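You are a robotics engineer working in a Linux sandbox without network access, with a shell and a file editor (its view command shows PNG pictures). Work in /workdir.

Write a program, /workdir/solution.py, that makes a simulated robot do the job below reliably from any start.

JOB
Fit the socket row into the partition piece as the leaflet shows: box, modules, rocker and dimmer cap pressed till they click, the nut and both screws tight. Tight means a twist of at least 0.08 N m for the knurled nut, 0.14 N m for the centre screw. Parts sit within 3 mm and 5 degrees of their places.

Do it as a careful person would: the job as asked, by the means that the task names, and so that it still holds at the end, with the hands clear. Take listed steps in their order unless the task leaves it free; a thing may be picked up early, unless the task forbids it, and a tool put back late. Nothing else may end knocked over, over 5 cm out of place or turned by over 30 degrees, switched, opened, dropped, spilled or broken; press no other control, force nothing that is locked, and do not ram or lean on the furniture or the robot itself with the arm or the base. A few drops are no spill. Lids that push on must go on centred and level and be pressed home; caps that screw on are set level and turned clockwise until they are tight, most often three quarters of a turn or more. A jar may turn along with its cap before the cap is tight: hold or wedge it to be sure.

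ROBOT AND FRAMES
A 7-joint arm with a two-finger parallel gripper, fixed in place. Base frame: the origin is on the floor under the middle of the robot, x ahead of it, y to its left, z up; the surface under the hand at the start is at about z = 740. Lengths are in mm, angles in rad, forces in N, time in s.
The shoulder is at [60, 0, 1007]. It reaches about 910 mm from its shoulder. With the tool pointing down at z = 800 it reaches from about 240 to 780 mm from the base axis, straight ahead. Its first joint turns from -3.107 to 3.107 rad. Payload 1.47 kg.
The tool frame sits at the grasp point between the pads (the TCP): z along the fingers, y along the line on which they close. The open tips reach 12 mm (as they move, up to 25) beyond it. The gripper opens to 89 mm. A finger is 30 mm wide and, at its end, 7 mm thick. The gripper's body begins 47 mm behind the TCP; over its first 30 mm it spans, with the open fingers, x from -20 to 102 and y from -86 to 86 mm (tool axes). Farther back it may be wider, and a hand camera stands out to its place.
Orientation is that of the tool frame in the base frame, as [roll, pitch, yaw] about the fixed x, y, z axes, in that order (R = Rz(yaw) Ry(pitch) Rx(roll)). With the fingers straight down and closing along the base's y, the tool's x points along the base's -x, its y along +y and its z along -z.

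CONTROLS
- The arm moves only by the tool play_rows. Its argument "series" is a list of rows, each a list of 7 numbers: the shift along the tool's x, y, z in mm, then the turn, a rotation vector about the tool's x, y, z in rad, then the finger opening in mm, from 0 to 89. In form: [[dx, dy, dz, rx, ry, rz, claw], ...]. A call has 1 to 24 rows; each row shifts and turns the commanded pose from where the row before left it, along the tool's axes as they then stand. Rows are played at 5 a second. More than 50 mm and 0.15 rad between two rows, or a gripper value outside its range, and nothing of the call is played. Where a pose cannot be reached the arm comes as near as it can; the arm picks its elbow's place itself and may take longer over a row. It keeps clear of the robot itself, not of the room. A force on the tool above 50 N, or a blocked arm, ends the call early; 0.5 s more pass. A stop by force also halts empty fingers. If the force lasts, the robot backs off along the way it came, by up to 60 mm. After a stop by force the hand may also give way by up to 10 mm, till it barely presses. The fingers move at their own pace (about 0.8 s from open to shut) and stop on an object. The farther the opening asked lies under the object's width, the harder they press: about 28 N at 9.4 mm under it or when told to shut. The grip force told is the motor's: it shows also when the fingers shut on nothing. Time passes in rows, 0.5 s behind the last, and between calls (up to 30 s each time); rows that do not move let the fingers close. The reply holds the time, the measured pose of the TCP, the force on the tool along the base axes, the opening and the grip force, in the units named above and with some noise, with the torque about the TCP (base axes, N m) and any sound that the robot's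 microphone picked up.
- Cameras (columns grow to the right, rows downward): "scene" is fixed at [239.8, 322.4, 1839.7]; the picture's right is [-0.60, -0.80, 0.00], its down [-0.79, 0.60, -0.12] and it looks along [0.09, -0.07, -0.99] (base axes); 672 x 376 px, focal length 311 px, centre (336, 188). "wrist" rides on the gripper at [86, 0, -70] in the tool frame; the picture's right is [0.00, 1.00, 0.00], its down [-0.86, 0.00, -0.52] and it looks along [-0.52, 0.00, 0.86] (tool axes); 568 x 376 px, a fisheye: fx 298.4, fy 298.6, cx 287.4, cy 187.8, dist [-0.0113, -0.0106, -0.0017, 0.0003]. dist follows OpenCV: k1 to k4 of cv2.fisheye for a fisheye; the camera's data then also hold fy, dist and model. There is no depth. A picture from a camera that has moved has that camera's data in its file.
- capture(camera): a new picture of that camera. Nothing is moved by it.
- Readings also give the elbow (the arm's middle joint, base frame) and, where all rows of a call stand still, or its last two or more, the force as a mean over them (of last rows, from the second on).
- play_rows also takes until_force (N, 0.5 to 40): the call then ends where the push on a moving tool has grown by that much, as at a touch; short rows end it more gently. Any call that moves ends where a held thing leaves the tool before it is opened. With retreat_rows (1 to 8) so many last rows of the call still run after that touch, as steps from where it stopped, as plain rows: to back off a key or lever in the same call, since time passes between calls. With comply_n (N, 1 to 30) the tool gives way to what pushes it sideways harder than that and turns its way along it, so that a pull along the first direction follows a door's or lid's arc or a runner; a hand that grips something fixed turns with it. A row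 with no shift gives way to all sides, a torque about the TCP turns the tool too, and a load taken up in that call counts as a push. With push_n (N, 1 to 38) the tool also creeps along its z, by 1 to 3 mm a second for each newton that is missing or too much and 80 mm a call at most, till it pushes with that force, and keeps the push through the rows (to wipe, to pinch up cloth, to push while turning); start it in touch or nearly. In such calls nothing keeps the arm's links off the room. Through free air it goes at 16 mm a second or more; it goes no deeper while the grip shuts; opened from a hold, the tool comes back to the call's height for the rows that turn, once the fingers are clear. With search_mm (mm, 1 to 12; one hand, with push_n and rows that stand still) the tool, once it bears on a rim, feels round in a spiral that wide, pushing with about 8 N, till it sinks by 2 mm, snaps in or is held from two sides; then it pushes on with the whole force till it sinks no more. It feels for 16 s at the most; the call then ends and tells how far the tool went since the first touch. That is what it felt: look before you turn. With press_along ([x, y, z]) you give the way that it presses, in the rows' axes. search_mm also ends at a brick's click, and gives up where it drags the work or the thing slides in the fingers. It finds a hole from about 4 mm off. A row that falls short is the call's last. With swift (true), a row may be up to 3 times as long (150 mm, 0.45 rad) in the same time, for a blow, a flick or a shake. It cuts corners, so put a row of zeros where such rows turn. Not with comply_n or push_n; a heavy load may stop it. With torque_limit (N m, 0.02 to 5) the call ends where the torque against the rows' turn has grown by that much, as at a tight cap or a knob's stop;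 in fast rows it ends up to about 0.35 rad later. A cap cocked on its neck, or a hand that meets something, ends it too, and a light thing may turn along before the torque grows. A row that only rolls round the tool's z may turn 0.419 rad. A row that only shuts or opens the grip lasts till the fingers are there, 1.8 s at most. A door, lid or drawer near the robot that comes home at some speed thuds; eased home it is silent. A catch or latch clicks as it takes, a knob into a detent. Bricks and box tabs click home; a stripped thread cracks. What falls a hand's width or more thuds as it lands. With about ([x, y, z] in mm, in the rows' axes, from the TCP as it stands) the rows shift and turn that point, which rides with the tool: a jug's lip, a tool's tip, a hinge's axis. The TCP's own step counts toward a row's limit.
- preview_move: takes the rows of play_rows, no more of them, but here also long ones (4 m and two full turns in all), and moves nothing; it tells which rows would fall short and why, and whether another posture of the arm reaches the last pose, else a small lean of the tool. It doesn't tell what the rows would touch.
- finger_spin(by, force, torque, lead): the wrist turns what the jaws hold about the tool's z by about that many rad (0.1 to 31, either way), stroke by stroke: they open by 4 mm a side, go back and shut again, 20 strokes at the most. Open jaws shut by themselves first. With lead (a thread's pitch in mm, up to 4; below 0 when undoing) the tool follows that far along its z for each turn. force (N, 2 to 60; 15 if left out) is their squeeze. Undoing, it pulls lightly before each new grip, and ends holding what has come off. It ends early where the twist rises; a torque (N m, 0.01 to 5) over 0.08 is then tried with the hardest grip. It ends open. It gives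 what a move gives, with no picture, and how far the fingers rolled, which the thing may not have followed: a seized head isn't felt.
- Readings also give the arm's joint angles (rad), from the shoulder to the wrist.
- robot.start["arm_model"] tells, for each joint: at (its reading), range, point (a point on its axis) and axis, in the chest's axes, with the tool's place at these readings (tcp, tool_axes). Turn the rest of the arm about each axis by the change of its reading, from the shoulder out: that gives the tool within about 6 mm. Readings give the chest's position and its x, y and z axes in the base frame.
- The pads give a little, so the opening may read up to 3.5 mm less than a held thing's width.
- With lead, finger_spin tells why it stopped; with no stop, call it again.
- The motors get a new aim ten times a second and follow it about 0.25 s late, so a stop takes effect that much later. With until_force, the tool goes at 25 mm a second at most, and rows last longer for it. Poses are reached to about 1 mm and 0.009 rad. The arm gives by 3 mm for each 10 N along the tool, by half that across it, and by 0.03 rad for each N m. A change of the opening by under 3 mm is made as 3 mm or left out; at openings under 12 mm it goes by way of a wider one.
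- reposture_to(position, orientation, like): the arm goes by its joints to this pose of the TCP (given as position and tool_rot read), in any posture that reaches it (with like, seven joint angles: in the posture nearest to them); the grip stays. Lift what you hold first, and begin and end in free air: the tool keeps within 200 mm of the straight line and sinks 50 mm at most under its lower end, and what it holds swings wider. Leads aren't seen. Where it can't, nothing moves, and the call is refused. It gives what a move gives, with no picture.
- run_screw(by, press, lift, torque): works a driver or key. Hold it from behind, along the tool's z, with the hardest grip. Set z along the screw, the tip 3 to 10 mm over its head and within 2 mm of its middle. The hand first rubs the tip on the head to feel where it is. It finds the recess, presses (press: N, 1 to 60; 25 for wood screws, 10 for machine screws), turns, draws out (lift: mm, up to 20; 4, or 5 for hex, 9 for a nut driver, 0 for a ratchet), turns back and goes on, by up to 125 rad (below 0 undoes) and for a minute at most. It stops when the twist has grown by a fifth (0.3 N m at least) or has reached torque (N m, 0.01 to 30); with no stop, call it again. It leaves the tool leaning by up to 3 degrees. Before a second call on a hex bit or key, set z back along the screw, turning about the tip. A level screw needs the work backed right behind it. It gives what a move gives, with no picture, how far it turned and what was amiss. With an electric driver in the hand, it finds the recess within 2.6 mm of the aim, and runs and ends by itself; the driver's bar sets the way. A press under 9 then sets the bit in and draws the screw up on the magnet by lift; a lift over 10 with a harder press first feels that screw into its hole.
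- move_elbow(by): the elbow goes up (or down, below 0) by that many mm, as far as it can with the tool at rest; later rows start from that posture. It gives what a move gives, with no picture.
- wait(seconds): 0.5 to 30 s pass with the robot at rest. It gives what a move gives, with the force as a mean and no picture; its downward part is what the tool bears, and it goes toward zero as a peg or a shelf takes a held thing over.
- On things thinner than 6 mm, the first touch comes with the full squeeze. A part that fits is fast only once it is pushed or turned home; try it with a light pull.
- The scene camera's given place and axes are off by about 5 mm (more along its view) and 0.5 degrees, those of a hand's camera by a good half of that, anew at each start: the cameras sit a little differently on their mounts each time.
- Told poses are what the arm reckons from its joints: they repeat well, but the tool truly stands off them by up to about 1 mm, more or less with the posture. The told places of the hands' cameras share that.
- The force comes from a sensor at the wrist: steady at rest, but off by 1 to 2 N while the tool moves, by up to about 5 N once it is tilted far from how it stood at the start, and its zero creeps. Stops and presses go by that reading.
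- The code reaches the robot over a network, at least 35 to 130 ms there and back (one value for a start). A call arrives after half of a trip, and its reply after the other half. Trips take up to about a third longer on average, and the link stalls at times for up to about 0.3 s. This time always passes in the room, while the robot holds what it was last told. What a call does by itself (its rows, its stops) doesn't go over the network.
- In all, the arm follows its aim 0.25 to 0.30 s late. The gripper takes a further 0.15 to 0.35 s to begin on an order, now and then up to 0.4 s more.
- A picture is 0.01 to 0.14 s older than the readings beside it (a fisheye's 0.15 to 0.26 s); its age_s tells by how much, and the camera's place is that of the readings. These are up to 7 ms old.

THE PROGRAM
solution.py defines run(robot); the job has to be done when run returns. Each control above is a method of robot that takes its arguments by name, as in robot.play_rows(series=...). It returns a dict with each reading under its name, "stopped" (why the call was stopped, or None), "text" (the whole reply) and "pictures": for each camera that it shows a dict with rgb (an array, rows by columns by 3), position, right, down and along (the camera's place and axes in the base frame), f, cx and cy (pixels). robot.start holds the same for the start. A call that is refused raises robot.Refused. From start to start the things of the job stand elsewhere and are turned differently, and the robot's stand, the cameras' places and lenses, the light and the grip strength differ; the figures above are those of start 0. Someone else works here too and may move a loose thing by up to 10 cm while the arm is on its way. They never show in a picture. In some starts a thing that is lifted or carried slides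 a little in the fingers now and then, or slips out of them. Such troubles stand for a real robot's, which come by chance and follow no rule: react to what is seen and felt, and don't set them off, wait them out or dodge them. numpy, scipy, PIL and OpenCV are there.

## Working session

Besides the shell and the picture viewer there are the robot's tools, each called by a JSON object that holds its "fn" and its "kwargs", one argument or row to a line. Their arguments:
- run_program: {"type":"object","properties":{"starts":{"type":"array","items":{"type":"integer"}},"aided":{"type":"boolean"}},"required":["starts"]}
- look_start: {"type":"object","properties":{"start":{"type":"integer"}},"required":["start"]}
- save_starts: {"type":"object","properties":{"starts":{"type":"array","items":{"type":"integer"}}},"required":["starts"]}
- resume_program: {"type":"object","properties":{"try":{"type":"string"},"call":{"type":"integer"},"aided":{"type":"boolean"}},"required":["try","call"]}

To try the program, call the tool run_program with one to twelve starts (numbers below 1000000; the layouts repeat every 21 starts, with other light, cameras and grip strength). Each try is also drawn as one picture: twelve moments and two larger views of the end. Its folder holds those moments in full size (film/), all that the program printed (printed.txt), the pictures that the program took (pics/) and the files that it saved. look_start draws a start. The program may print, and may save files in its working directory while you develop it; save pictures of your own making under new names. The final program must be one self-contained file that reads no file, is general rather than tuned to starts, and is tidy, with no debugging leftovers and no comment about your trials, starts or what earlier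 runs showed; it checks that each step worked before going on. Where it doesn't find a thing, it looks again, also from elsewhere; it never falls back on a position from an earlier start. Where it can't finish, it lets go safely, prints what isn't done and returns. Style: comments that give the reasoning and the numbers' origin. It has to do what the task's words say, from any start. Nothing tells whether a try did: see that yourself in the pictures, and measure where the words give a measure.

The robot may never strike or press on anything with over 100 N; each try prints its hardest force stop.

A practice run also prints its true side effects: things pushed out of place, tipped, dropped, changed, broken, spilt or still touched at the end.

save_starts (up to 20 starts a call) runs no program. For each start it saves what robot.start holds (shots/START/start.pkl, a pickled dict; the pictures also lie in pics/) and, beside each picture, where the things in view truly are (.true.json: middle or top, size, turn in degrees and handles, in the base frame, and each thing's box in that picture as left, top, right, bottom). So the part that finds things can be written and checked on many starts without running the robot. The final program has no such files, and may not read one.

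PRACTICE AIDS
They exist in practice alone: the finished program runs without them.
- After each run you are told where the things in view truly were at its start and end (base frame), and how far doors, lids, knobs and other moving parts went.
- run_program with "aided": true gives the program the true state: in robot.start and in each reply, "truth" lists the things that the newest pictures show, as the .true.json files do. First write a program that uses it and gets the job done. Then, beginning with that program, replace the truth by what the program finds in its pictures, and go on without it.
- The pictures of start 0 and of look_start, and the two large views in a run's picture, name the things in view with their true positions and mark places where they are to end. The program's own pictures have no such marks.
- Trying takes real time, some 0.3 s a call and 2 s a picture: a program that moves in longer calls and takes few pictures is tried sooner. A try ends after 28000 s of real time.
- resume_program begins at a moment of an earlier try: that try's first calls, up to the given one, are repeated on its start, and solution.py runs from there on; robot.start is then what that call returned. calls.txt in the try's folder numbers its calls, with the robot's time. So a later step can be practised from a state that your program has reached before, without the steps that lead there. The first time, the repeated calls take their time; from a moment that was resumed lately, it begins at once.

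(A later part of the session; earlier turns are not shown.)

```bash
cd /workdir && cat src/a_arm.py src/b_shapes.py
```

```text
import heapq
from contextlib import suppress
from copy import copy
from functools import lru_cache
from itertools import islice, product

import cv2
import numpy as np
from scipy.fft import fft2, ifft2
from scipy.optimize import minimize
from scipy.spatial.transform import Rotation

UP = np.array([0., 0., 1.])
DEG = np.pi / 180


class Trouble(Exception):
    """A step did not work; whoever catches it tries again or gives up."""


class Refusal(Trouble):
    """The robot did not take a call."""


# ---------------------------------------------------------------- poses (4 x 4 matrices, mm)

def pose(p=(0, 0, 0), turn=(0, 0, 0)):
    T = np.eye(4)
    T[:3, :3] = cv2.Rodrigues(np.asarray(turn, float))[0]
    T[:3, 3] = p
    return T


def flat(x, y, z, yaw=0.):
    return pose((x, y, z), (0, 0, yaw))


def inv(T):
    out = np.eye(4)
    out[:3, :3] = T[:3, :3].T
    out[:3, 3] = -T[:3, :3].T @ T[:3, 3]
    return out


def apply(T, points):
    return np.asarray(points, float) @ T[:3, :3].T + T[:3, 3]


def turn_of(T):
    return Rotation.from_matrix(T[:3, :3]).as_rotvec()


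def yaw_of(T):
    return np.arctan2(T[1, 0], T[0, 0])


def lean_of(T):
    """Angle between a pose's z and the vertical, up or down."""
    return np.arccos(min(1., abs(T[2, 2])))


def upright(T):
    return T[2, 2] > np.cos(15 * DEG)


def raised(T, dz):
    return pose((0, 0, dz)) @ T


def wrap(angle, period=2 * np.pi):
    return (angle + period / 2) % period - period / 2


def norm(v):
    return float(np.linalg.norm(v))


def between(A, B, share):
    T = A @ pose(turn=turn_of(inv(A) @ B) * share)
    T[:3, 3] = A[:3, 3] + (B[:3, 3] - A[:3, 3]) * share
    return T


# A level pose times DOWN is the tool pointing down, its camera on the pose's +x side.
DOWN = pose(turn=(np.pi, 0, 0))


def tip(opening):
    """How far the fingertips reach beyond the TCP: they swing on links of 55 mm, which
    stand straight at an opening of 19 mm (measured by touching the bench)."""
    return 25.3 - 55 + np.sqrt(55 ** 2 - (opening / 2 - 9.5) ** 2)


# ---------------------------------------------------------------- the arm

class Chain:
    """The arm's kinematics, from the model that the robot tells at the start."""

    def __init__(self, start):
        model = start["arm_model"]
        chest = np.eye(4)
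        chest[:3, :3] = np.array(start["chest axes"]).T
        chest[:3, 3] = start["chest position"]
        self.at, self.range = np.array(model["at"]), np.array(model["range"])
        self.points = apply(chest, model["point"])
        self.axes = np.array(model["axis"]) @ chest[:3, :3].T
        self.axes /= np.linalg.norm(self.axes, axis=1)[:, None]
        self.tool = chest @ pose(model["tcp"], Rotation.from_matrix(np.array(model["tool_axes"]).T).as_rotvec())
        self.shoulder = self.points[0]

    def forward(self, q):
        """The tool's pose, and a point on each joint's axis and that axis."""
        R, t, points, axes = np.eye(3), np.zeros(3), [], []
        for point, axis, angle in zip(self.points, self.axes, q - self.at):
            points.append(R @ point + t)
            axes.append(R @ axis)
            R = R @ cv2.Rodrigues(axis * angle)[0]
            t = points[-1] - R @ point
        T = np.eye(4)
        T[:3, :3], T[:3, 3] = R, t
        return T @ self.tool, np.array(points), np.array(axes)

    def polar(self, T):
        x, y = T[:2, 3] - self.shoulder[:2]
        return np.hypot(x, y), np.arctan2(y, x)

    def solve(self, T, near=None):
        """Joints for a pose with the elbow on top (third joint at 0), or None. Margins are
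        kept to the joints' ends and to the stretched arm, where it would follow badly, and the
        elbow is kept from swinging far back, where the camera's mast stands."""
        bearing = self.polar(T)[1]
        heading = np.arctan2(T[0, 1], -T[1, 1])
        q = np.array([bearing, 0.3, 0, 1.6, 0, 1.2, wrap(bearing - heading)] if near is None else near, float)
        q[2] = 0
        free = [0, 1, 3, 4, 5, 6]
        for _ in range(30):
            now, points, axes = self.forward(q)
            error = np.r_[(T[:3, 3] - now[:3, 3]) / 300, now[:3, :3] @ turn_of(inv(now) @ T)]
            if np.abs(error).max() < 1e-3:
                q[6] = wrap(q[6])
                inside = np.all((q > self.range[:, 0] + 0.12) & (q < self.range[:, 1] - 0.12))
                return q if inside and q[3] > 0.72 and q[1] > -0.75 else None
            J = np.c_[np.cross(axes, now[:3, 3] - points) / 300, axes].T[:, free]
            step = J.T @ np.linalg.solve(J @ J.T + 1e-3 * np.eye(6), error)
            q[free] += step * min(1, 0.5 / np.abs(step).max())
        return None


class Arm:
    """Turns poses into rows. Rows count from the commanded pose, so that one is tracked."""

    def __init__(self, robot):
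        self.robot, self.chain = robot, Chain(robot.start)
        self.reply, self.heard = robot.start, ""
        self.slipped = False
        self.aim, self.opening = self.pose, 89.

    @property
    def pose(self):
        return pose(self.reply["position"], Rotation.from_euler("xyz", self.reply["tool_rot"]).as_rotvec())

    @property
    def joints(self):
        return np.array(self.reply["joint angles"])

    @property
    def width(self):
        return self.reply["width"]

    @property
    def force(self):
        return np.array(self.reply["contact_force"])

    @property
    def twist(self):
        return self.reply["moment"][2]

    @property
    def snapped(self):
        """A push fit is heard to snap as it takes and to pop if it is pulled out again."""
        return self.heard.rfind("snap") > self.heard.rfind("pop")

    def call(self, control, **arguments):
        try:
            self.reply = getattr(self.robot, control)(**arguments)
        except self.robot.Refused as refusal:
            raise Refusal(f"{control} was refused: {refusal}")
        self.heard += "".join(line for line in self.reply["text"].splitlines() if line.startswith("heard"))
        trace(self, control, arguments)
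        # Fingers that press while they stand apart give way, which is told as a slip too.
        if "left the tool" in (self.reply["stopped"] or "") and self.opening == 0:
            self.slipped = True
            raise Trouble("a thing slipped out of the fingers")
        return self.reply["stopped"]

    def resync(self):
        """After a stop the commanded pose is where the tool got to. Its turn is kept unless
        that changed, since the readings' turn is coarser than the tracked one."""
        turned = norm(turn_of(inv(self.aim) @ self.pose)) > 0.03
        self.aim = self.pose if turned else pose(self.reply["position"], turn_of(self.aim))

    def play(self, poses, still=0, **options):
        """Go through the poses, then stand for some rows. Gives the reason of a stop, if any."""
        poses = list(poses)
        poses += [poses[-1] if poses else self.aim] * still
        for first in range(0, len(poses), 24):
            rows = []
            for T in poses[first:first + 24]:
                # The robot takes a row to 0.1 mm and 0.001 rad, so the aim is tracked that way too.
                step = inv(self.aim) @ T
                shift, turn = step[:3, 3].round(1), turn_of(step).round(3)
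                rows.append([float(v) for v in (*shift, *turn, self.opening)])
                self.aim = self.aim @ pose(shift, turn)
            stopped = self.call("play_rows", series=rows, **options)
            astray = norm(self.aim[:3, 3] - self.reply["position"]) > 4.5
            if stopped or (astray and norm(self.force) < 3):
                self.resync()
            if "out of reach" in self.reply["text"] and astray:
                raise Trouble("the arm fell short of a pose")
            if stopped:
                return stopped
        return None

    def line(self, T, step=40., still=0, **options):
        move = inv(self.aim) @ T
        count = int(max(1, np.ceil(norm(move[:3, 3]) / step), np.ceil(norm(turn_of(move)) / 0.13)))
        return self.play([between(self.aim, T, (i + 1) / count) for i in range(count)], still, **options)

    def lift(self, by, step=40., **options):
        return self.line(raised(self.aim, by), step, **options)

    def shift(self, by, step=40., **options):
        return self.line(pose(by) @ self.aim, step, **options)

    def bearing_down(self, force):
        """The options that keep a downward push through a call."""
        return {"push_n": force, "press_along": [float(v) for v in -self.aim[2, :3]]}

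    def press(self, rest):
        """Push straight down, in steps, till a push fit snaps. They take up to 45 N, and at 50 N
        the robot stops by itself. The arm would push the tool outward by half as much, so the
        aim is drawn inward and follows the sideways force. rest is the force told in free air."""
        bearing = self.chain.polar(self.aim)[1]
        inward = -0.13 * np.array([np.cos(bearing), np.sin(bearing)])
        for _ in range(20):
            *aside, push = self.force - rest
            if push > 45.5 or self.snapped:
                break
            depth = min(5, (47 - push) / 2)
            if self.shift((*(inward * depth * (push > 3) + 0.12 * np.array(aside)), -depth), step=3, still=1):
                break
        # Some push is left on, since a pull of 5 N may undo the fit.
        push = (self.force - rest)[2]
        if push > 8:
            self.shift((self.reply["position"] - self.aim[:3, 3]) * (1 - 6 / push), step=3, still=1)

    def grip(self, opening):
        self.opening = float(np.clip(opening, 0, 89))
        return self.play([], still=3)

    def swing(self, T, joints):
        """Go to a pose by the joints, which also brings the elbow back on top."""
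        self.call("reposture_to", position=[float(v) for v in T[:3, 3]], like=[float(v) for v in joints],
                  orientation=[float(v) for v in Rotation.from_matrix(T[:3, :3]).as_euler("xyz")])
        self.aim = T
        if self.reply["stopped"]:
            self.resync()
            raise Trouble("the arm was stopped on its way")


# ---------------------------------------------------------------- shapes
# Sizes were measured in close pictures. A part's frame has its origin under its middle and
# its x along the row. An edge sample is: point, tangent, and the depth of the face under the
# edge, given below 0 where the edge is rounded and shows only as an outline.

def stroke(a, b, count, drop=0.):
    a, b = np.array(a, float), np.array(b, float)
    share = 0.06 + 0.88 * (np.arange(count)[:, None] + 0.5) / count
    return np.c_[a + (b - a) * share, np.tile((b - a) / norm(b - a), (count, 1)), np.full(count, drop)]


def rectangle(length, width, z, x=0., y=0., drop=0., pitch=3.):
    corners = [(x + i * length / 2, y + j * width / 2, z) for i, j in ((-1, -1), (1, -1), (1, 1), (-1, 1))]
    return np.vstack([stroke(corners[i], corners[(i + 1) % 4], max(2, int((length, width)[i % 2] / pitch)), drop)
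                      for i in range(4)])


def circle(diameter, z, x=0., y=0., drop=0.):
    a = np.linspace(0, 2 * np.pi, max(10, int(diameter * 1.3)), endpoint=False)
    return np.c_[x + diameter / 2 * np.cos(a), y + diameter / 2 * np.sin(a), 0 * a + z,
                 -np.sin(a), np.cos(a), 0 * a, 0 * a + drop]


def walls(length, width, low, high):
    """A block's foot and its upright edges."""
    return np.vstack([rectangle(length, width, low)] + [stroke((x, y, low), (x, y, high), int((high - low) / 3))
                                                        for x in (-length / 2, length / 2) for y in (-width / 2, width / 2)])


def barrel(diameter, height):
    """Lines down a round part's side, every 15 degrees."""
    ends = diameter / 2 * np.exp(1j * np.arange(24) * np.pi / 12)
    return np.vstack([stroke((end.real, end.imag, 0), (end.real, end.imag, height), 10) for end in ends])


def hole(edges):
    """Outlines run with the material on their left, so a hole's runs the other way round."""
    return edges * (1, 1, 1, -1, -1, -1, 1)


def apply_edges(T, edges):
    return np.c_[apply(T, edges[:, :3]), edges[:, 3:6] @ T[:3, :3].T, edges[:, 6]]


def block(length, width, low, high, x=0., y=0.):
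    """A solid is the matrix that takes the cube from -1 to 1 to it, so poses move it."""
    return pose((x, y, (low + high) / 2)) @ np.diag([length / 2, width / 2, (high - low) / 2, 1])


def beam(a, b, half):
    """A solid round the line from a to b."""
    solid = pose((a + b) / 2, Rotation.align_vectors([b - a], [UP])[0].as_rotvec())
    return solid @ np.diag([half, half, norm(b - a) / 2 + half / 2, 1])


def clearance(A, B, enough=40.):
    """The least gap between two sets of solids, by separating axes; below 0 they overlap."""
    apart = A[:, None, :3, 3] - B[None, :, :3, 3]
    size = [np.linalg.norm(S[:, :3, :3], axis=(1, 2)) for S in (A, B)]
    i, j = np.nonzero(np.linalg.norm(apart, axis=2) < size[0][:, None] + size[1] + enough)
    if not len(i):
        return enough
    a, b = A[i, :3, :3].swapaxes(1, 2), B[j, :3, :3].swapaxes(1, 2)
    axes = np.concatenate([a, b, np.cross(a[:, :, None], b[:, None]).reshape(-1, 9, 3)], 1)
    lengths = np.linalg.norm(axes, axis=2)
    gaps = np.abs((axes * apart[i, j, None]).sum(2)) - np.abs(axes @ np.concatenate([a, b], 1).swapaxes(1, 2)).sum(2)
    return min(enough, np.where(lengths > 1e-3, gaps / (lengths + 1e-9), -1e3).max(1).min())


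def lowest(solids):
    return (solids[:, 2, 3] - np.abs(solids[:, 2, :3]).sum(1)).min()


def hidden(eye, points, solids, grow=0.):
    """Which points have a solid between them and the eye."""
    if not len(solids):
        return np.zeros(len(points), bool)
    half = np.linalg.norm(solids[:, :3, :3], axis=1)[:, None]
    axes = solids[:, :3, :3] / half
    start = (eye - solids[:, None, :3, 3]) @ axes
    ray = (points - eye) @ axes + 1e-9
    a, b = (-half - grow - start) / ray, (half + grow - start) / ray
    enter, leave = np.minimum(a, b).max(2), np.maximum(a, b).min(2)
    return ((enter < leave) & (leave > 0) & (enter < 1)).any(0)


def spots(xs, ys, z):
    return np.array([(x, y, z) for x in xs for y in ys], float)


class Shape:
    """tone is the colour at the points of face, as tone() gives it. slack is how many pixels an
    edge may be off: more on a bevel, which shows now one border, now the other. turn is the
    range of headings that look different. The edges below are sought only once it has tumbled."""

    def __init__(self, edges, solids, tone, face, below=(), slack=0.8, turn=(0, 180)):
        self.edges, self.solids, self.tone, self.face = np.vstack(edges), np.array(solids), np.array(tone), face
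        self.slack, self.turn, self.round = slack, turn, turn == (0, 0)
        reach = np.abs(self.solids[:, :3, 3]) + np.abs(self.solids[:, :3, :3]).sum(2)
        self.length, self.width, self.height = reach.max(0) * (2, 2, 1)
        self.tumbled = copy(self)
        self.tumbled.edges, self.tumbled.tumbled = np.vstack([*edges, *below]), self.tumbled
        self.tumbled.slack = max(slack, 1.1)
        self.tumbled.samples = len(self.tumbled.edges) - 220 * self.round      # of a barrel's 24 lines only two show
        if self.round:
            self.tumbled.face = face - self.height / 2 * UP

    def middle(self, T):
        return apply(T, self.height / 2 * UP)

    def showing(self, T, eye):
        """The edge samples that the part itself leaves in sight. Of the lines down a round
        part's side only those show that lie on its outline."""
        points = apply(T, self.edges[:, :3])
        shown = ~hidden(eye, points, T @ self.solids, -0.4)
        if self.round:
            ray, out = apply(inv(T), eye)[:2] - self.edges[:, :2], self.edges[:, :2]
            grazing = np.abs((ray * out).sum(1)) < np.sin(7.5 * DEG) * np.linalg.norm(ray, axis=1) * np.linalg.norm(out, axis=1)
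            shown = np.where(self.edges[:, 5] > 0.99, grazing, shown)
        return shown


PITCH = 71.                                  # from one place of the row to the next
PLACES = (np.arange(4) - 1.5) * PITCH
BOARD = 62.5                                 # the partition's top over the bench
SLOT = (282., 68.2)                          # its opening
PLATE, BLOCK_TOP, BLOCK = 28., 38., 46.      # a module's plate, and the block that stands on it
BUSH = 10.                                   # the threaded bush on the dimmer module
RIM = 45.                                    # the box's rim over its bottom
FRAME_TOP, LEDGE = 12., 7.                   # the frame's face, and the ledge that bears the covers
COVER, COVER_FLOOR = 55., 9.                 # a cover's side, and the floor that bears its screw
LEANING = pose(turn=(57 * DEG, 0, 0))        # the leaflet's slope
BIT, DRIVER = 6., 225.6                      # the driver's tip and top over the bench when it is in its block
HEAD, SHANK, SCREW = 9., 10.5, 15.           # a screw: width of the head, length under it and in all
# A screw's frame is that of one lying on head and tip, with the head over the origin and the
# tip toward -x. This is where its tip then is, with z up its axis.
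SCREW_TIP = pose((0, 0, 4.8), (0, 76.5 * DEG, 0)) @ pose((0, 0, -12.5))
WHITE, RED = (-0.12, 0.27, 0.39), (0.87, 0.2, -0.7)


def module(tone, *edges, extra=()):
    """Under the plate hangs a body with a catch on two sides."""
    return Shape([rectangle(70, 70, PLATE), rectangle(BLOCK, BLOCK, PLATE), rectangle(42, 42, BLOCK_TOP, drop=-10),
                  rectangle(5, 5, PLATE, y=30), rectangle(5, 5, PLATE, y=-30), *edges],
                 [block(70, 70, PLATE - 1.5, PLATE), block(38, 38, 0, PLATE), block(BLOCK, 12, 10, PLATE),
                  block(BLOCK, BLOCK, PLATE - 4, PLATE + 6), block(42, 42, PLATE, BLOCK_TOP), *extra],
                 tone, spots((-15, 15), (-15, 15), BLOCK_TOP),
                 [walls(38, 38, 0, PLATE - 4), rectangle(BLOCK, BLOCK, PLATE - 1.5), rectangle(70, 70, PLATE - 1.5),
                  rectangle(5, 5, PLATE - 1.5, y=30), rectangle(5, 5, PLATE - 1.5, y=-30)])


def corners(z, out=19):
    return spots((-out, out), (-out, out), z)


def cover(height, bore, edges, solids, tone, **options):
    """Underneath, a cover is a tray that goes over its module's block."""
    tray = [block(COVER, 3.5, 0, 6, y=s * 25.75) for s in (-1, 1)] + [block(3.5, COVER, 0, 6, x=s * 25.75) for s in (-1, 1)]
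    below = [walls(COVER, COVER, 0, height), rectangle(48, 48, 0), rectangle(48, 48, 6)] + [circle(bore, 6)] * (bore > 0)
    return Shape(edges, [block(COVER, COVER, 6, COVER_FLOOR), *tray, *solids], tone, corners(height), below, **options)


SHAPES = {
    "partition": Shape(
        [rectangle(340, 150, BOARD, drop=12, pitch=6), hole(rectangle(*SLOT, BOARD, drop=12, pitch=6))]
        + [circle(7.3, BOARD, x, y) for x in (-150, 0, 150) for y in (-60, 60)],
        [block(340, 41, BOARD - 12.5, BOARD, y=s * 54.6) for s in (-1, 1)]
        + [block(29, 150, BOARD - 12.5, BOARD, x=s * 155.5) for s in (-1, 1)]
        + [block(340, 34, 0, BOARD - 12.5, y=s * 57) for s in (-1, 1)],
        (-0.34, 0.19, 0.24), spots((-100, -50, 50, 100), (-55, 55), BOARD),
        [rectangle(340, 150, BOARD - 12.5, pitch=6), rectangle(*SLOT, BOARD - 12.5, pitch=6), walls(340, 148, 0, BOARD - 12.5)]),
    # The leaflet leans back from its front edge, which is its origin; the slab stands for its prop too.
    "leaflet": Shape(
        [apply_edges(LEANING, stroke(a, b, count)) for a, b, count in
         (((-210, 0, 0), (210, 0, 0), 30), ((210, 0, 0), (210, 30, 0), 15), ((-210, 30, 0), (-210, 0, 0), 15))],
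        [LEANING @ block(420, 316, -60, 0, y=158), block(420, 90, 0, 160, y=150)],
        (-0.08, 0.2, 0), apply(LEANING, spots(range(-190, 191, 20), (8, 30, 60), 0)), slack=1.5, turn=(-35, 35)),
    # The driver as it stands in its block: the cross on its top and the black pads on two sides.
    "driver": Shape(
        [rectangle(12, 2.7, DRIVER, pitch=1.5), rectangle(2.7, 12, DRIVER, pitch=1.5)]
        + [apply_edges(pose((0, s * 21.5, 163.7), (np.pi / 2, 0, 0)), rectangle(25.9, 64, 0, pitch=2)) for s in (-1, 1)],
        [block(42, 42, 120, DRIVER), block(26, 26, 92, 120), block(6, 6, BIT, 92)], RED, corners(DRIVER - 12, 11),
        [walls(40, 40, 120, DRIVER), rectangle(40, 40, DRIVER), stroke((0, 0, BIT), (0, 0, 92), 20)]),
    # The block is as brown as the bench, so it is told by the driver that stands in it.
    "tool block": Shape(
        [rectangle(70, 105, 70), rectangle(12, 2.7, DRIVER, pitch=1), rectangle(2.7, 12, DRIVER, pitch=1)],
        [block(70, 105, 0, 70)], RED, corners(DRIVER, 11), slack=1.5),
    "box": Shape(
        [rectangle(286.6, 73.2, RIM, pitch=4), rectangle(276.4, 62.8, RIM, pitch=4)]
        + [circle(20, 3, x) for x in PLACES],
        [block(280.4, 2, 0, RIM, y=s * 32.4) for s in (-1, 1)] + [block(2, 66.8, 0, RIM, x=s * 139.2) for s in (-1, 1)]
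        + [block(286, 5, RIM - 1, RIM, y=s * 34) for s in (-1, 1)] + [block(5, 73, RIM - 1, RIM, x=s * 140.7) for s in (-1, 1)]
        + [block(280, 66, 0, 2)] + [block(2, 64, 0, RIM - 3, x=x) for x in (-PITCH, 0, PITCH)]
        + [block(7, 7, 0, RIM + 1, x, s * 30) for x in PLACES for s in (-1, 1)],
        (0.77, -0.5, -0.87), spots(np.r_[PLACES - 18, PLACES + 18], (-12, 12), 3), [walls(280.4, 66.8, 0, RIM - 1)]),
    "frame": Shape(
        [rectangle(292.4, 79.4, FRAME_TOP, drop=-12, pitch=4)] + [rectangle(47, 47, LEDGE, x, pitch=4) for x in PLACES]
        + [hole(rectangle(56, 56, FRAME_TOP, x, drop=5, pitch=4)) for x in PLACES],
        [block(294, 12.5, 0, FRAME_TOP, y=s * 34.25) for s in (-1, 1)]
        + [block(15, 81, 0, FRAME_TOP, x=x) for x in (-PITCH, 0, PITCH)]
        + [block(12.5, 81, 0, FRAME_TOP, x=s * 140.75) for s in (-1, 1)]
        + [block(280, 5, 0, LEDGE, y=s * 26) for s in (-1, 1)] + [block(24, 56, 0, LEDGE, x=x) for x in (-PITCH, 0, PITCH)]
        + [block(5, 56, 0, LEDGE, x=s * 132.5) for s in (-1, 1)],
        WHITE, spots((-PITCH, 0, PITCH), (-20, 0, 20), FRAME_TOP),
        [walls(294, 81, 0, FRAME_TOP)] + [rectangle(47, 47, 0, x, pitch=4) for x in PLACES]),
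    "dimmer module": module((-0.8, -0.3, -0.1), extra=[block(BUSH, BUSH, BLOCK_TOP, 48), block(6, 6, 48, 60)]),
    "data module": module((-0.6, 0.9, -0.55), rectangle(5, 5, BLOCK_TOP), rectangle(12, 12, BLOCK_TOP, 14),
                          rectangle(12, 12, BLOCK_TOP, -14)),
    "power module": module((-0.11, 0.27, -0.8), rectangle(5, 5, BLOCK_TOP), circle(6, BLOCK_TOP, 9.5),
                           circle(6, BLOCK_TOP, -9.5)),
    "switch module": module((-0.13, 0.28, -0.08), rectangle(14, 24, BLOCK_TOP)),
    "socket cover": cover(
        15, 5.3, [rectangle(COVER, COVER, 15, drop=15), hole(circle(38.1, 15, drop=6)), circle(5.3, COVER_FLOOR),
                  circle(5, COVER_FLOOR, 9.5), circle(5, COVER_FLOOR, -9.5)],
        [block(COVER, 8, 6, 15, y=s * 23.5) for s in (-1, 1)] + [block(8, COVER, 6, 15, x=s * 23.5) for s in (-1, 1)], RED),
    "data cover": cover(
        14, 5.3, [rectangle(16.8, 53.8, 14, s * 18.3, drop=5) for s in (-1, 1)]
        + [rectangle(12, 12, 14, s * 18, pitch=2) for s in (-1, 1)] + [circle(5.3, COVER_FLOOR)],
        [block(17.5, COVER, 6, 14, s * 18.75) for s in (-1, 1)], (-0.24, 0.43, 0.13)),
    "dimmer cover": cover(9, 10.6, [rectangle(COVER, COVER, 9, drop=9), circle(10.6, 9)], [], WHITE, turn=(0, 90)),
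    "rocker": cover(13.2, 0, [rectangle(54, 54, 13.2, drop=13), stroke((-27, 0, 14), (27, 0, 14), 18)],
                    [block(54, 54, 6, 13.2)], (-0.13, 0.29, 0.1), slack=2.),
    # The cap is black but for the disc on its top; of its outline only the foot is sharp.
    "cap": Shape([circle(25.8, 22), circle(35.7, 20.5, drop=-20), circle(36.4, 0)],
                 [flat(0, 0, 0, a * DEG) @ block(35, 9.4, 0, 20.5) for a in range(0, 180, 30)] + [block(18, 18, 0, 22)],
                 (-0.03, 0.1, -0.7), circle(31, 22)[:, :3], [circle(28.5, 0), barrel(36.2, 20)], slack=1.2, turn=(0, 0)),
    "nut": Shape([circle(21, 9, drop=9), circle(12, 9)], [flat(0, 0, 0, a * DEG) @ block(20.4, 5.4, 0, 9) for a in range(0, 180, 30)],
                 (0.05, -0.3, -0.1), circle(16.5, 9)[:, :3],
                 [circle(21, 0), circle(12, 0), barrel(21, 9)], turn=(0, 0)),
    # A hand screwdriver and a wooden strip with two holes are only in the way.
    "hand driver": Shape([rectangle(62, 32, 22, x=-57), rectangle(90, 5.4, 15, x=50, pitch=5)],
                         [block(106, 34, 0, 22, x=-53), block(100, 6, 0, 15, x=50)],
                         (-0.08, 0.23, -0.7), spots((-75, -60, -45), (-4, 4), 28), slack=2.5, turn=(0, 360)),
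    "strip": Shape([rectangle(22, 90, 14), circle(5.4, 14, y=22.5), circle(5.4, 14, y=-22.5)], [block(22, 90, 0, 14)],
                   (0.07, -0.13, 0.05), spots((-4, 4), (-34, 0, 34), 14), slack=1.5),
    "screw": Shape([circle(HEAD, 0)], [SCREW_TIP @ block(4.5, 4.5, 0, SHANK), SCREW_TIP @ block(HEAD, HEAD, SHANK, SCREW)],
                   None, None),
}

# In the fingers a plain part may show no edge between its top and its near side, so its foot is
# sought too. From that close the dark line on the rocker has two edges.
HELD = {**SHAPES,
        "dimmer cover": cover(9, 10.6, [SHAPES["dimmer cover"].edges, rectangle(COVER, COVER, 0)], [], WHITE),
        "rocker": cover(13.2, 0, [rectangle(54, 54, 13.2, drop=-13), rectangle(COVER, COVER, 0)]
                        + [stroke((-26, y, 14), (26, y, 14), 12) for y in (-0.55, 0.55)],
                        [block(54, 54, 6, 13.2)], WHITE, slack=1.2)}


@lru_cache
def fingers(opening):
    """The fingers in the tool's frame. Their outline was felt against an edge: 7 mm thick at
    the tip, 14 up to 40 mm from it, then widening to the knuckle."""
    end = tip(opening)
    steps = (7, 0, 10), (14, 10, 40), (19, 40, 46), (26, 46, 52), (34, 52, 56), (43, 56, 75)
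    return np.array([block(30, thick, end - far, end - near, y=side * (opening + thick) / 2)
                     for side in (-1, 1) for thick, near, far in steps])


@lru_cache
def hand_body(opening):
    """As the scene camera shows them: the fingers' links, the tapering body, the wrist's last
    link, the camera and its stalk, and a small box on the back."""
    return np.array([block(30, opening + 90, -85, -47), block(46, 98, -75, -47), block(58, 98, -105, -75),
                     block(76, 98, -150, -105), block(90, 100, -250, -150), block(36, 26, -102, -62, x=89),
                     block(44, 10, -128, -90, x=56), block(26, 38, -120, -78, x=-43)])


def hand(opening):
    return np.concatenate([fingers(opening), hand_body(opening)])
```

```bash
cd /workdir && cat src/f_hand.py src/z_run.py; cat build.sh dev/t7.py dev/final.py
```

```text
# ---------------------------------------------------------------- planning grips

class Grip:
    """A way to hold a part: the tool in the part's frame, and the width between the pads. Pads that
    come with a skew need more room, span, until they have turned the part square. The hand comes and
    goes along out. fits: the part can be fitted so. cost counts against a grip that serves less well."""

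    def __init__(self, tool, width, span, cost, out=UP, skew=0., fits=False):
        self.tool, self.width, self.span, self.cost = tool, width, span, cost
        self.out, self.skew, self.fits = out, skew, fits

    def backed(self, by):
        return pose(by * self.out) @ self.tool


def from_above(headings, width, low, fits=True, x=0., tilt=0., skew=0., span=None, cost=0.):
    """Grips on an upright part, by the camera's heading in its frame and by how high over its foot
    the fingertips end. A lean about the closing line keeps the pads flat on the part and brings
    the wrist nearer; then the pads' low corner is set on the middle."""
    span, grips = span or width / np.cos(skew * DEG) + 30 * np.tan(abs(skew * DEG)), []
    for heading, lean, slide in product(headings, (0, 12, 24, 36, 48, -12, -24), (0, 8, -8)):
        angle, plain = (tilt + lean) * DEG, fits and not (lean or slide or skew)
        ends = pose((slide + 22 * np.sin(angle), 0, low + 15 * abs(np.sin(angle))), (0, -angle, 0))
        tool = flat(x, 0, 0, (heading + skew) * DEG) @ ends @ DOWN @ pose((0, 0, -tip(width)))
        extra = 10 * (not plain) + 10 * abs(lean * DEG) + abs(slide) / 4 + 20 * (span / width - 1)
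        grips.append(Grip(tool, width, span, cost + extra, skew=skew * DEG, fits=plain))
    return grips


# Headings: the fingers close across the row, along it, on any side, or all round.
ACROSS, ALONG, SIDES, ROUND = (0, 180), (90, 270), (0, 90, 180, 270), range(0, 360, 15)


def square(width, low, across_fits=True, cost=0.):
    return [grip for headings, skew in product((ACROSS, ALONG), (0, -15, 15, -30, 30))
            for grip in from_above(headings, width, low, headings == ALONG or across_fits, skew=skew, cost=cost)]


# The more of a part is between the pads the better it holds, so flat parts are gripped down
# to the bench. A cover that lies on the frame leaves room only for a higher grip.
DEEP = 0.4
HIGH_GRIP = {"socket cover": 7, "data cover": 7, "rocker": 7, "dimmer cover": 3}
MODULES = [name for name in SHAPES if "module" in name]
GRIPS = {
    # The box hangs level from its middle divider; outside it the fingers would meet the board.
    "box": from_above(ALONG, 2, 20),
    # A module's block offers the pads only 5 mm, so it is rather carried by its plate. Across
    # the row the fingers would land on the box's pins when they hold the block.
    **dict.fromkeys(MODULES, from_above(ACROSS, 70, 13) + square(BLOCK, PLATE + 1.5, False, 12)),
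    "frame": from_above(ACROSS, 81, 0.8) + from_above(ALONG, 24, DEEP, False),
    **{name: square(COVER, DEEP) + square(COVER, low, cost=12) for name, low in HIGH_GRIP.items()},
    "nut": from_above(ROUND, 21, DEEP), "cap": from_above(ROUND, 36, 4),
    # The head goes in the pads' corner, so that the shank stands clear of the fingers' side.
    # The tilt keeps the box on the hand's back off the frame when the screw is stood up.
    "screw": from_above([0], HEAD, 0, x=13.5, tilt=-5)
    + [grip for heading in ROUND for grip in from_above([heading], HEAD, 1, False, -3, span=HEAD + 8 * abs(np.sin(heading * DEG)))],
    # The driver often stands too far out for an upright hand. From the side the camera also sees its pad.
    "driver": [grip for tilt in (-30, -35, -40) for grip in from_above(ALONG, 42, 172, tilt=tilt)]}
GRIPS["dimmer module"] = GRIPS["dimmer module"] + from_above(SIDES, BUSH, BLOCK_TOP + 1.5, False, cost=5)


def faces(headings, width, length, low, high, span=None):
    """Pairs of opposite faces: the frame between them with its y across, their distance, and their size."""
    return [(flat(0, 0, (low + high) / 2, heading * DEG), width, span or width, length, high - low) for heading in headings]


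# By these a part can be pinched however it lies.
FACES = {
    "box": faces(ALONG, 2, 60, 3, RIM - 3) + faces(ACROSS, 67, 60, 0, RIM, 73)
    + [(pose((0, 0, RIM / 2), (side * np.pi / 2, 0, 0)), RIM, RIM, 40, 73) for side in (-1, 1)],
    "frame": faces(ALONG, 24, 46, 0, LEDGE) + faces(ACROSS, 81, 60, 0, FRAME_TOP),
    **dict.fromkeys(MODULES, faces(SIDES, 70, 70, PLATE - 1.5, PLATE) + faces(SIDES, BLOCK, BLOCK, PLATE, PLATE + 6)
                    + faces(ACROSS, 38, 38, 0, PLATE - 4) + faces(ALONG, 38, 38, 0, PLATE - 4, BLOCK)),
    **{name: faces(SIDES, COVER, COVER, 0, SHAPES[name].height) for name in HIGH_GRIP},
    "nut": faces(ROUND, 21, 2, 0, 9), "cap": faces(ROUND, 36, 2, 0, 20), "screw": [], "driver": faces(SIDES, 42, 30, 140, 200)}


def rests(shape):
    """The ways to put a part on the bench, each with its roll from upright in degrees. Let go with
    a small roll it falls upright; else it lands on a side from which the next grip rights it."""
    headings = ROUND if shape.round else SIDES if shape.length == shape.width else ACROSS
    turned = [(0, np.eye(4))] + [(roll, pose(turn=(roll * DEG, 0, 0)) @ flat(0, 0, 0, heading * DEG))
                                 for roll, heading in product((20, 35, 50, 65, 80, 90, 100, 120, 150, 180), headings)]
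    return np.array([roll for roll, _ in turned]), np.array([raised(T, -lowest(T @ shape.solids)) for _, T in turned])


def possible(rest, tool, width):
    """Which of these rests leave the hand over the bench. Leaning by more than 63 degrees it would bring the wrist down on it."""
    T = rest @ tool
    solids = T[:, None] @ hand(width)
    return ((solids[..., 2, 3] - np.abs(solids[..., 2, :3]).sum(-1)).min(1) > -1) & (T[:, 2, 2] < -0.45)


def pinches(name, at):
    """Grips from every side on a part that lies so, given over the bench. They cost the more, the
    farther from upright the part would have to be put down, and the less of it the pads cover."""
    rolls, rest = rests(shape_of(name))
    for (frame, width, span, length, height), lean in product(FACES[kind_of(name)], range(0, 360, 10)):
        axes = frame @ pose(turn=(0, lean * DEG, 0)) @ DOWN
        steep = -(at @ axes)[2, 2]
        if steep < 0.45:
            continue
        face = apply(frame, np.mgrid[-1:1:21j, 0:1, -1:1:9j].reshape(3, -1).T * (length / 2, 0, height / 2))
        for slide in (0, 8, -8, 16, -16):
            middle = axes @ pose((slide, 0, -tip(width)))
            deepest = min(16, (lowest(at @ middle @ hand(width)) - 0.5) / steep)
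            for depth in deepest - np.r_[0:17:2, 22, 30]:
                tool = middle @ pose((0, 0, depth))
                # A pad is 28 mm wide and long, and begins 3 mm from the fingertip.
                x, _, z = apply(inv(tool), face).T
                within = 14 - np.maximum(np.abs(x), np.abs(z - tip(width) + 17))
                if within.max() > 2:
                    roll = rolls[possible(rest, tool, width)].min(initial=200)
                    lever = norm(face[within > 0].mean(0) - frame[:3, 3])
                    yield Grip(tool, width, span, 20 + roll / 3 + 20 / within.max() + lever / 4 + 3 * (1 - steep), -tool[:3, 2])


HOVER = 90.       # the tool looks from this far over a grip; the fingertips then clear the partition
NEAR = 40.        # and from this far it comes straight at the part


class Planner(Bench):
    """Finds ways to get at a part. It moves nothing."""

    def reachable(self, T, *rises):
        q = self.chain.solve(T)
        return q is not None and all(self.chain.solve(raised(T, rise), q) is not None for rise in rises)

    def elbow_room(self, T, solids):
        """Whether the arm reaches a pose, can rise from it, and touches nothing there."""
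        if not self.reachable(T, HOVER):
            return False
        links = self.links(self.chain.solve(T))
        return min(clearance(links, solids), lowest(links) - self.level) > 0

    def play_left(self, T, opening, width, solids, out=UP):
        """The least gap round the hand while it comes at a grip and shuts."""
        moving = np.concatenate([T @ pose((0, 0, tip(width) - tip(opening))) @ fingers(opening), T @ hand_body(opening)])
        way = [0 * out, 8 * out, 20 * out, NEAR * out, NEAR * out + 25 * UP]
        return clearance(np.concatenate([pose(back) @ moving for back in way]), solids, 6.)

    def in_opening(self, name):
        shaft = self.at["partition"] @ block(SLOT[0], SLOT[1], 0, BOARD)[None]
        return clearance(self.at[name] @ shape_of(name).solids, shaft) < 0

    def grips(self, name, at):
        """The grips with room for the hand on a part that lies so, the cheapest first, each with its opening."""
        solids, own = self.solids(name), at @ shape_of(name).solids
        grips = GRIPS[kind_of(name)] if upright(at) else []
        if not self.stands(at):
            grips = grips + list(pinches(name, raised(at, -self.level)))
        options = [(grip.cost, order, grip, None) for order, grip in enumerate(grips)]
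        heapq.heapify(options)
        while options:
            cost, order, grip, opening = heapq.heappop(options)
            if opening:
                yield grip, opening
                continue
            T, out = at @ grip.tool, at[:3, :3] @ grip.out
            if lowest(T @ hand(grip.width)) < self.level - 1 or clearance(T @ fingers(grip.width), solids, 1.) < 0.5:
                continue
            # The play is shared between the part's side of the fingers and the other.
            gap, opening = max((min(self.play_left(T, opening, grip.width, solids, out), (opening - grip.span) / 2 - 1.5,
                                    6 if grip.out is UP else self.play_left(T, opening, grip.width, own, out) - 1.5), opening)
                               for opening in {min(89, grip.span + 2 * margin) for margin in (8, 5, 3)})
            if gap > 0.5 and self.elbow_room(T, solids) and self.reachable(at @ grip.backed(NEAR), HOVER - NEAR):
                heapq.heappush(options, (cost + 4 / gap + 0.1 * abs(self.chain.solve(T)[6]), order, grip, opening))

    def way_out(self, name, grip):
        """The tool's poses that take a part up to over the board, or None. A part that reaches
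        under the board is first slid clear; one in the opening is turned square to it."""
        W, T, solids, tool = self.at["partition"], raised(self.at[name], 2), self.solids(name), grip.tool
        moving = np.concatenate([shape_of(name).solids, tool @ hand(grip.width)])
        board, (x, y) = W @ SHAPES["partition"].solids, (inv(W) @ T)[:2, 3]
        turn = wrap(yaw_of(inv(W) @ T), np.pi / 2) * (not shape_of(name).round and name not in SCREWS)
        centred = [W @ flat(to, 0, 0, -turn) @ pose((-x, -y, 0)) @ inv(W) @ T
                   for to in (np.clip(x, -80, 80), x) if self.in_opening(name)]
        aside = [W @ pose((far * np.cos(a), far * np.sin(a), 0)) @ inv(W) @ T
                 for far in (4, 8, 14, 22, 35, 50, 70) for a in np.arange(8) * np.pi / 4]
        least = min(1, clearance(T @ moving, solids)) - 0.1

        def slides(ends):
            for end in ends:
                way = [between(T, end, share) for share in np.linspace(0, 1, 2 + int(norm((end - T)[:3, 3]) / 4))]
                if clearance(np.concatenate([P @ moving for P in way]), solids) > least and self.reachable(end @ tool, HOVER):
                    yield way

        # A part that leans on the board has no gap to it to begin with, and one that hangs
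        # in the opening is guided by it as far as the hand gives.
        give = 3 if lowest(T @ shape_of(name).solids) > self.level + 7 else 0.3
        for wanted in (2.5, 0.3, min(0.3, clearance(T @ moving, board) - give)):
            for way in slides([T, *centred, *aside]):
                if clearance(np.concatenate([raised(way[-1], rise) @ moving for rise in range(0, 64, 8)]), board) > wanted:
                    return [P @ tool for P in way]
        for way in slides(centred):
            way += self.thread(way[-1], moving, solids)
            if way[-1][2, 3] > self.level + BOARD and self.reachable(way[-1] @ tool, 20):
                return [P @ tool for P in way]
        return None

    def thread(self, T, moving, solids):
        """A module's plate is wider than the opening, so it has to come out tipped about the
        row. Of the ways over a lattice of rise, side step and tip, the widest is taken."""
        axis = self.at["partition"] @ pose((0, 0, PLATE))
        queue, seen = [(-2., 0, 0, (0, 0, 0), [])], {(0, 0, 0)}
        while queue:
            tightness, _, _, here, way = heapq.heappop(queue)
            if here[0] * 3 > BOARD + 25:
                return way
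            for step in ((1, 0, 0), (0, 1, 0), (0, -1, 0), (0, 0, 1), (0, 0, -1)):
                rise, side, tipped = there = tuple(np.add(here, step))
                if there not in seen and abs(side) <= 6 and abs(tipped) <= 10:
                    seen.add(there)
                    P = axis @ pose((0, 1.5 * side, 3 * rise), (5 * tipped * DEG, 0, 0)) @ inv(axis) @ T
                    gap = min(clearance(P @ moving, solids, 2.), lowest(P @ moving) - self.level + 1)
                    if gap > 0.3:
                        heapq.heappush(queue, (max(tightness, -gap), -rise, len(way), there, way + [P]))
        return []

    def plan_grip(self, name, failed=()):
        """The cheapest grip from which the part can be taken out and its opening, or None.
        Grips like those that have failed are tried last."""
        def tried(plan):
            return sum(norm(turn_of(inv(tool) @ plan[0].tool)) < 0.3 and norm((tool - plan[0].tool)[:3, 3]) < 3 for tool in failed) > 1

        plans = sorted(islice(self.grips(name, self.at[name]), 12), key=tried)
        return next((plan for plan in plans if self.way_out(name, plan[0])), None)

    def plan_rake(self, name):
        """Where shut fingers come down behind a part that has no room round it, and by what
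        they push it to where it has. They lean over the part so as to reach under the board;
        where even so they cannot get behind it, they come down on top and drag it."""
        T, solids = self.at[name], self.solids(name)
        own = T @ shape_of(name).solids
        least = min(1, clearance(own, solids)) - 0.1
        strokes = []
        for length, heading in product((45, 70, 100), range(0, 360, 30)):
            ahead = flat(*own[:, :2, 3].mean(0), self.level, yaw_of(self.at["partition"]) + heading * DEG)
            push = length * ahead[:3, 0]
            if clearance(np.concatenate([pose(push * share) @ own for share in np.linspace(0, 1, 6)]), solids) > least \
                    and self.on_bench(pose(push) @ T) and next(self.grips(name, pose(0.8 * push) @ T), None):
                strokes.append((ahead, push))
        for short, aside, (ahead, push) in product(range(0, 32, 4), (0, 8, -8, 16, -16), strokes):
            tool = self.behind(own, solids, ahead @ pose((0, aside, 0)), push, short)
            if tool is not None:
                return tool, push
        raise Trouble(f"there is no room to grip the {name}")

    def behind(self, own, solids, ahead, push, short):
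        """The pose of shut fingers, so far short of a part's back, that leaves the most room for a push."""
        best, widest, shut = None, 1., hand(0)
        for lean, side in product((0, 12, 24, 35, 40, 45), (90, -90)):
            tool = ahead @ pose(turn=(0, lean * DEG, 0)) @ flat(0, 0, 0, side * DEG) @ DOWN @ pose((0, 0, -tip(0)))
            tool = raised(tool, self.level + 1.5 - lowest(tool @ shut))
            while clearance(tool @ shut, own, 3.) < 2:
                tool = pose(-ahead[:3, 0]) @ tool
            tool = landed = pose(short * ahead[:3, 0]) @ tool
            while clearance(landed @ shut, own, 3.) < -1:
                landed = landed @ pose((0, 0, -1))
            if clearance(pose(3 * ahead[:3, 0]) @ landed @ shut, own, 3.) > 0:
                continue
            stroke = [landed @ pose((0, 0, -back)) for back in range(0, 120, 10)] + [pose(push * share) @ landed for share in (0.5, 1)]
            gap = clearance(np.concatenate([P @ shut for P in stroke]), solids, 4.)
            if gap > widest and all(self.reachable(P) for P in (tool, *stroke[-3:])):
                best, widest = tool, gap
        return best

    def free_spot(self, taken=None):
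        """A pose for the held part, as near upright as the grip allows, where it is easy to grip
        again and away from a spot that is taken; or None."""
        name, solids, shape, width = self.held, self.solids(), shape_of(self.held), self.arm.width
        places = [self.at["partition"] @ pose((x, y, 0)) for x in range(-360, 361, 20) for y in range(-170, 171, 20)
                  if abs(x) > 170 or abs(y) > 75]
        places = [place for place in places if taken is None or norm((place - taken)[:2, 3]) > 70]
        places = sorted(filter(self.on_bench, places), key=lambda place: abs(self.chain.polar(place)[0] - 420))
        sites = [place @ flat(0, 0, 0, yaw * DEG) for place, yaw in product(places, range(0, 360, 45))]
        tool, (rolls, rest) = inv(self.in_hand), rests(shape)
        good = possible(rest, tool, self.gripped) | (rolls == 0) * self.grip.fits
        for roll in np.unique(rolls[good]):
            # Of rests with the same roll the one is taken where the hand stands steepest.
            lying = min(rest[good & (rolls == roll)], key=lambda T: (T @ tool)[2, 2])
            fallen = flat(0, 0, 0, yaw_of(lying))
            ground = np.concatenate([lying @ shape.solids, fallen @ shape.solids])
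            gaps = np.digitize([clearance(site @ ground, solids, 26.) for site in sites], (6, 14, 25))
            for index in np.argsort(-gaps, kind="stable")[:np.count_nonzero(gaps)]:
                at = sites[index] @ lying
                if self.play_left(at @ tool, width + 16, width, solids, at[:3, :3] @ self.grip.out) > 5 \
                        and self.elbow_room(at @ tool, solids) and abs(self.chain.solve(at @ tool)[6]) < 2.5 \
                        and self.easy_to_fit(name, sites[index] @ fallen, solids):
                    return at
        return None

    def easy_to_fit(self, name, at, solids):
        return any(self.play_left(at @ grip.tool, min(89, grip.width + 16), grip.width, solids) > 5 and self.reachable(at @ grip.tool, HOVER)
                   for grip in GRIPS[kind_of(name)] if grip.fits)


def run(robot):
    job = Job(robot)
    steps = job.steps()
    for index, (_, *step) in enumerate(steps):
        trouble = job.attempt(*step)
        if trouble:
            print(f"Stopped: {trouble}. Not done: {', '.join(what for what, *_ in steps[index:])}.")
            return
    print("The socket row is fitted.")
#!/bin/bash
# build.sh main.py : development build with tracing
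cd /workdir; cat src/[a-y]_*.py dev/trace.py dev/aid.py "$@" > solution.py
def go(b,first=None,last=None):
    steps=b.steps()
    if first: steps=steps[[s[0] for s in steps].index(first)+1:]
    for what,step,*a in steps:
        t=b.attempt(step,*a)
        if t: print('FAILED',what,t); return
        save(b,what)
        if what==last: return
    print('ALL DONE')
def run(robot):
  try: go(Job(robot))
  finally: dump()
# builds the final solution.py from src/, without the development lines
import glob,re,ast,sys
out=[]
head='''"""Fits the four-way socket row into the partition piece, in the leaflet's order.

The parts are found by their edges and colours in wrist pictures, and measured again in the fingers.
They are lowered by touch, pressed till they are heard to click, and turned till the twist is reached.
A step that fails is tried again after what has moved or fallen has been looked for.
"""

'''
for f in sorted(glob.glob('/workdir/src/*.py')):
    L=open(f).read().split('\n')
    if L[-1]=='': L.pop()
    for l in L:
        if re.match(r'\s*(say|trace|trace_fit|keep)\(',l) or "say('at'" in l: continue
        out.append(l)
s=head+'\n'.join(out)+'\n'
old='''                try:
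                    self.recover()
                    break
                except Trouble as error:
'''
assert old in s
s=s.replace(old,'''                with suppress(Trouble):
                    self.recover()
                    break
''')
old=s[s.index('    def where(self):'):s.index('    def ease(self')]
s=s.replace(old,'')
assert 'self.where' not in s
ast.parse(s)
open(sys.argv[1] if len(sys.argv)>1 else '/workdir/solution.py','w').write(s)
```

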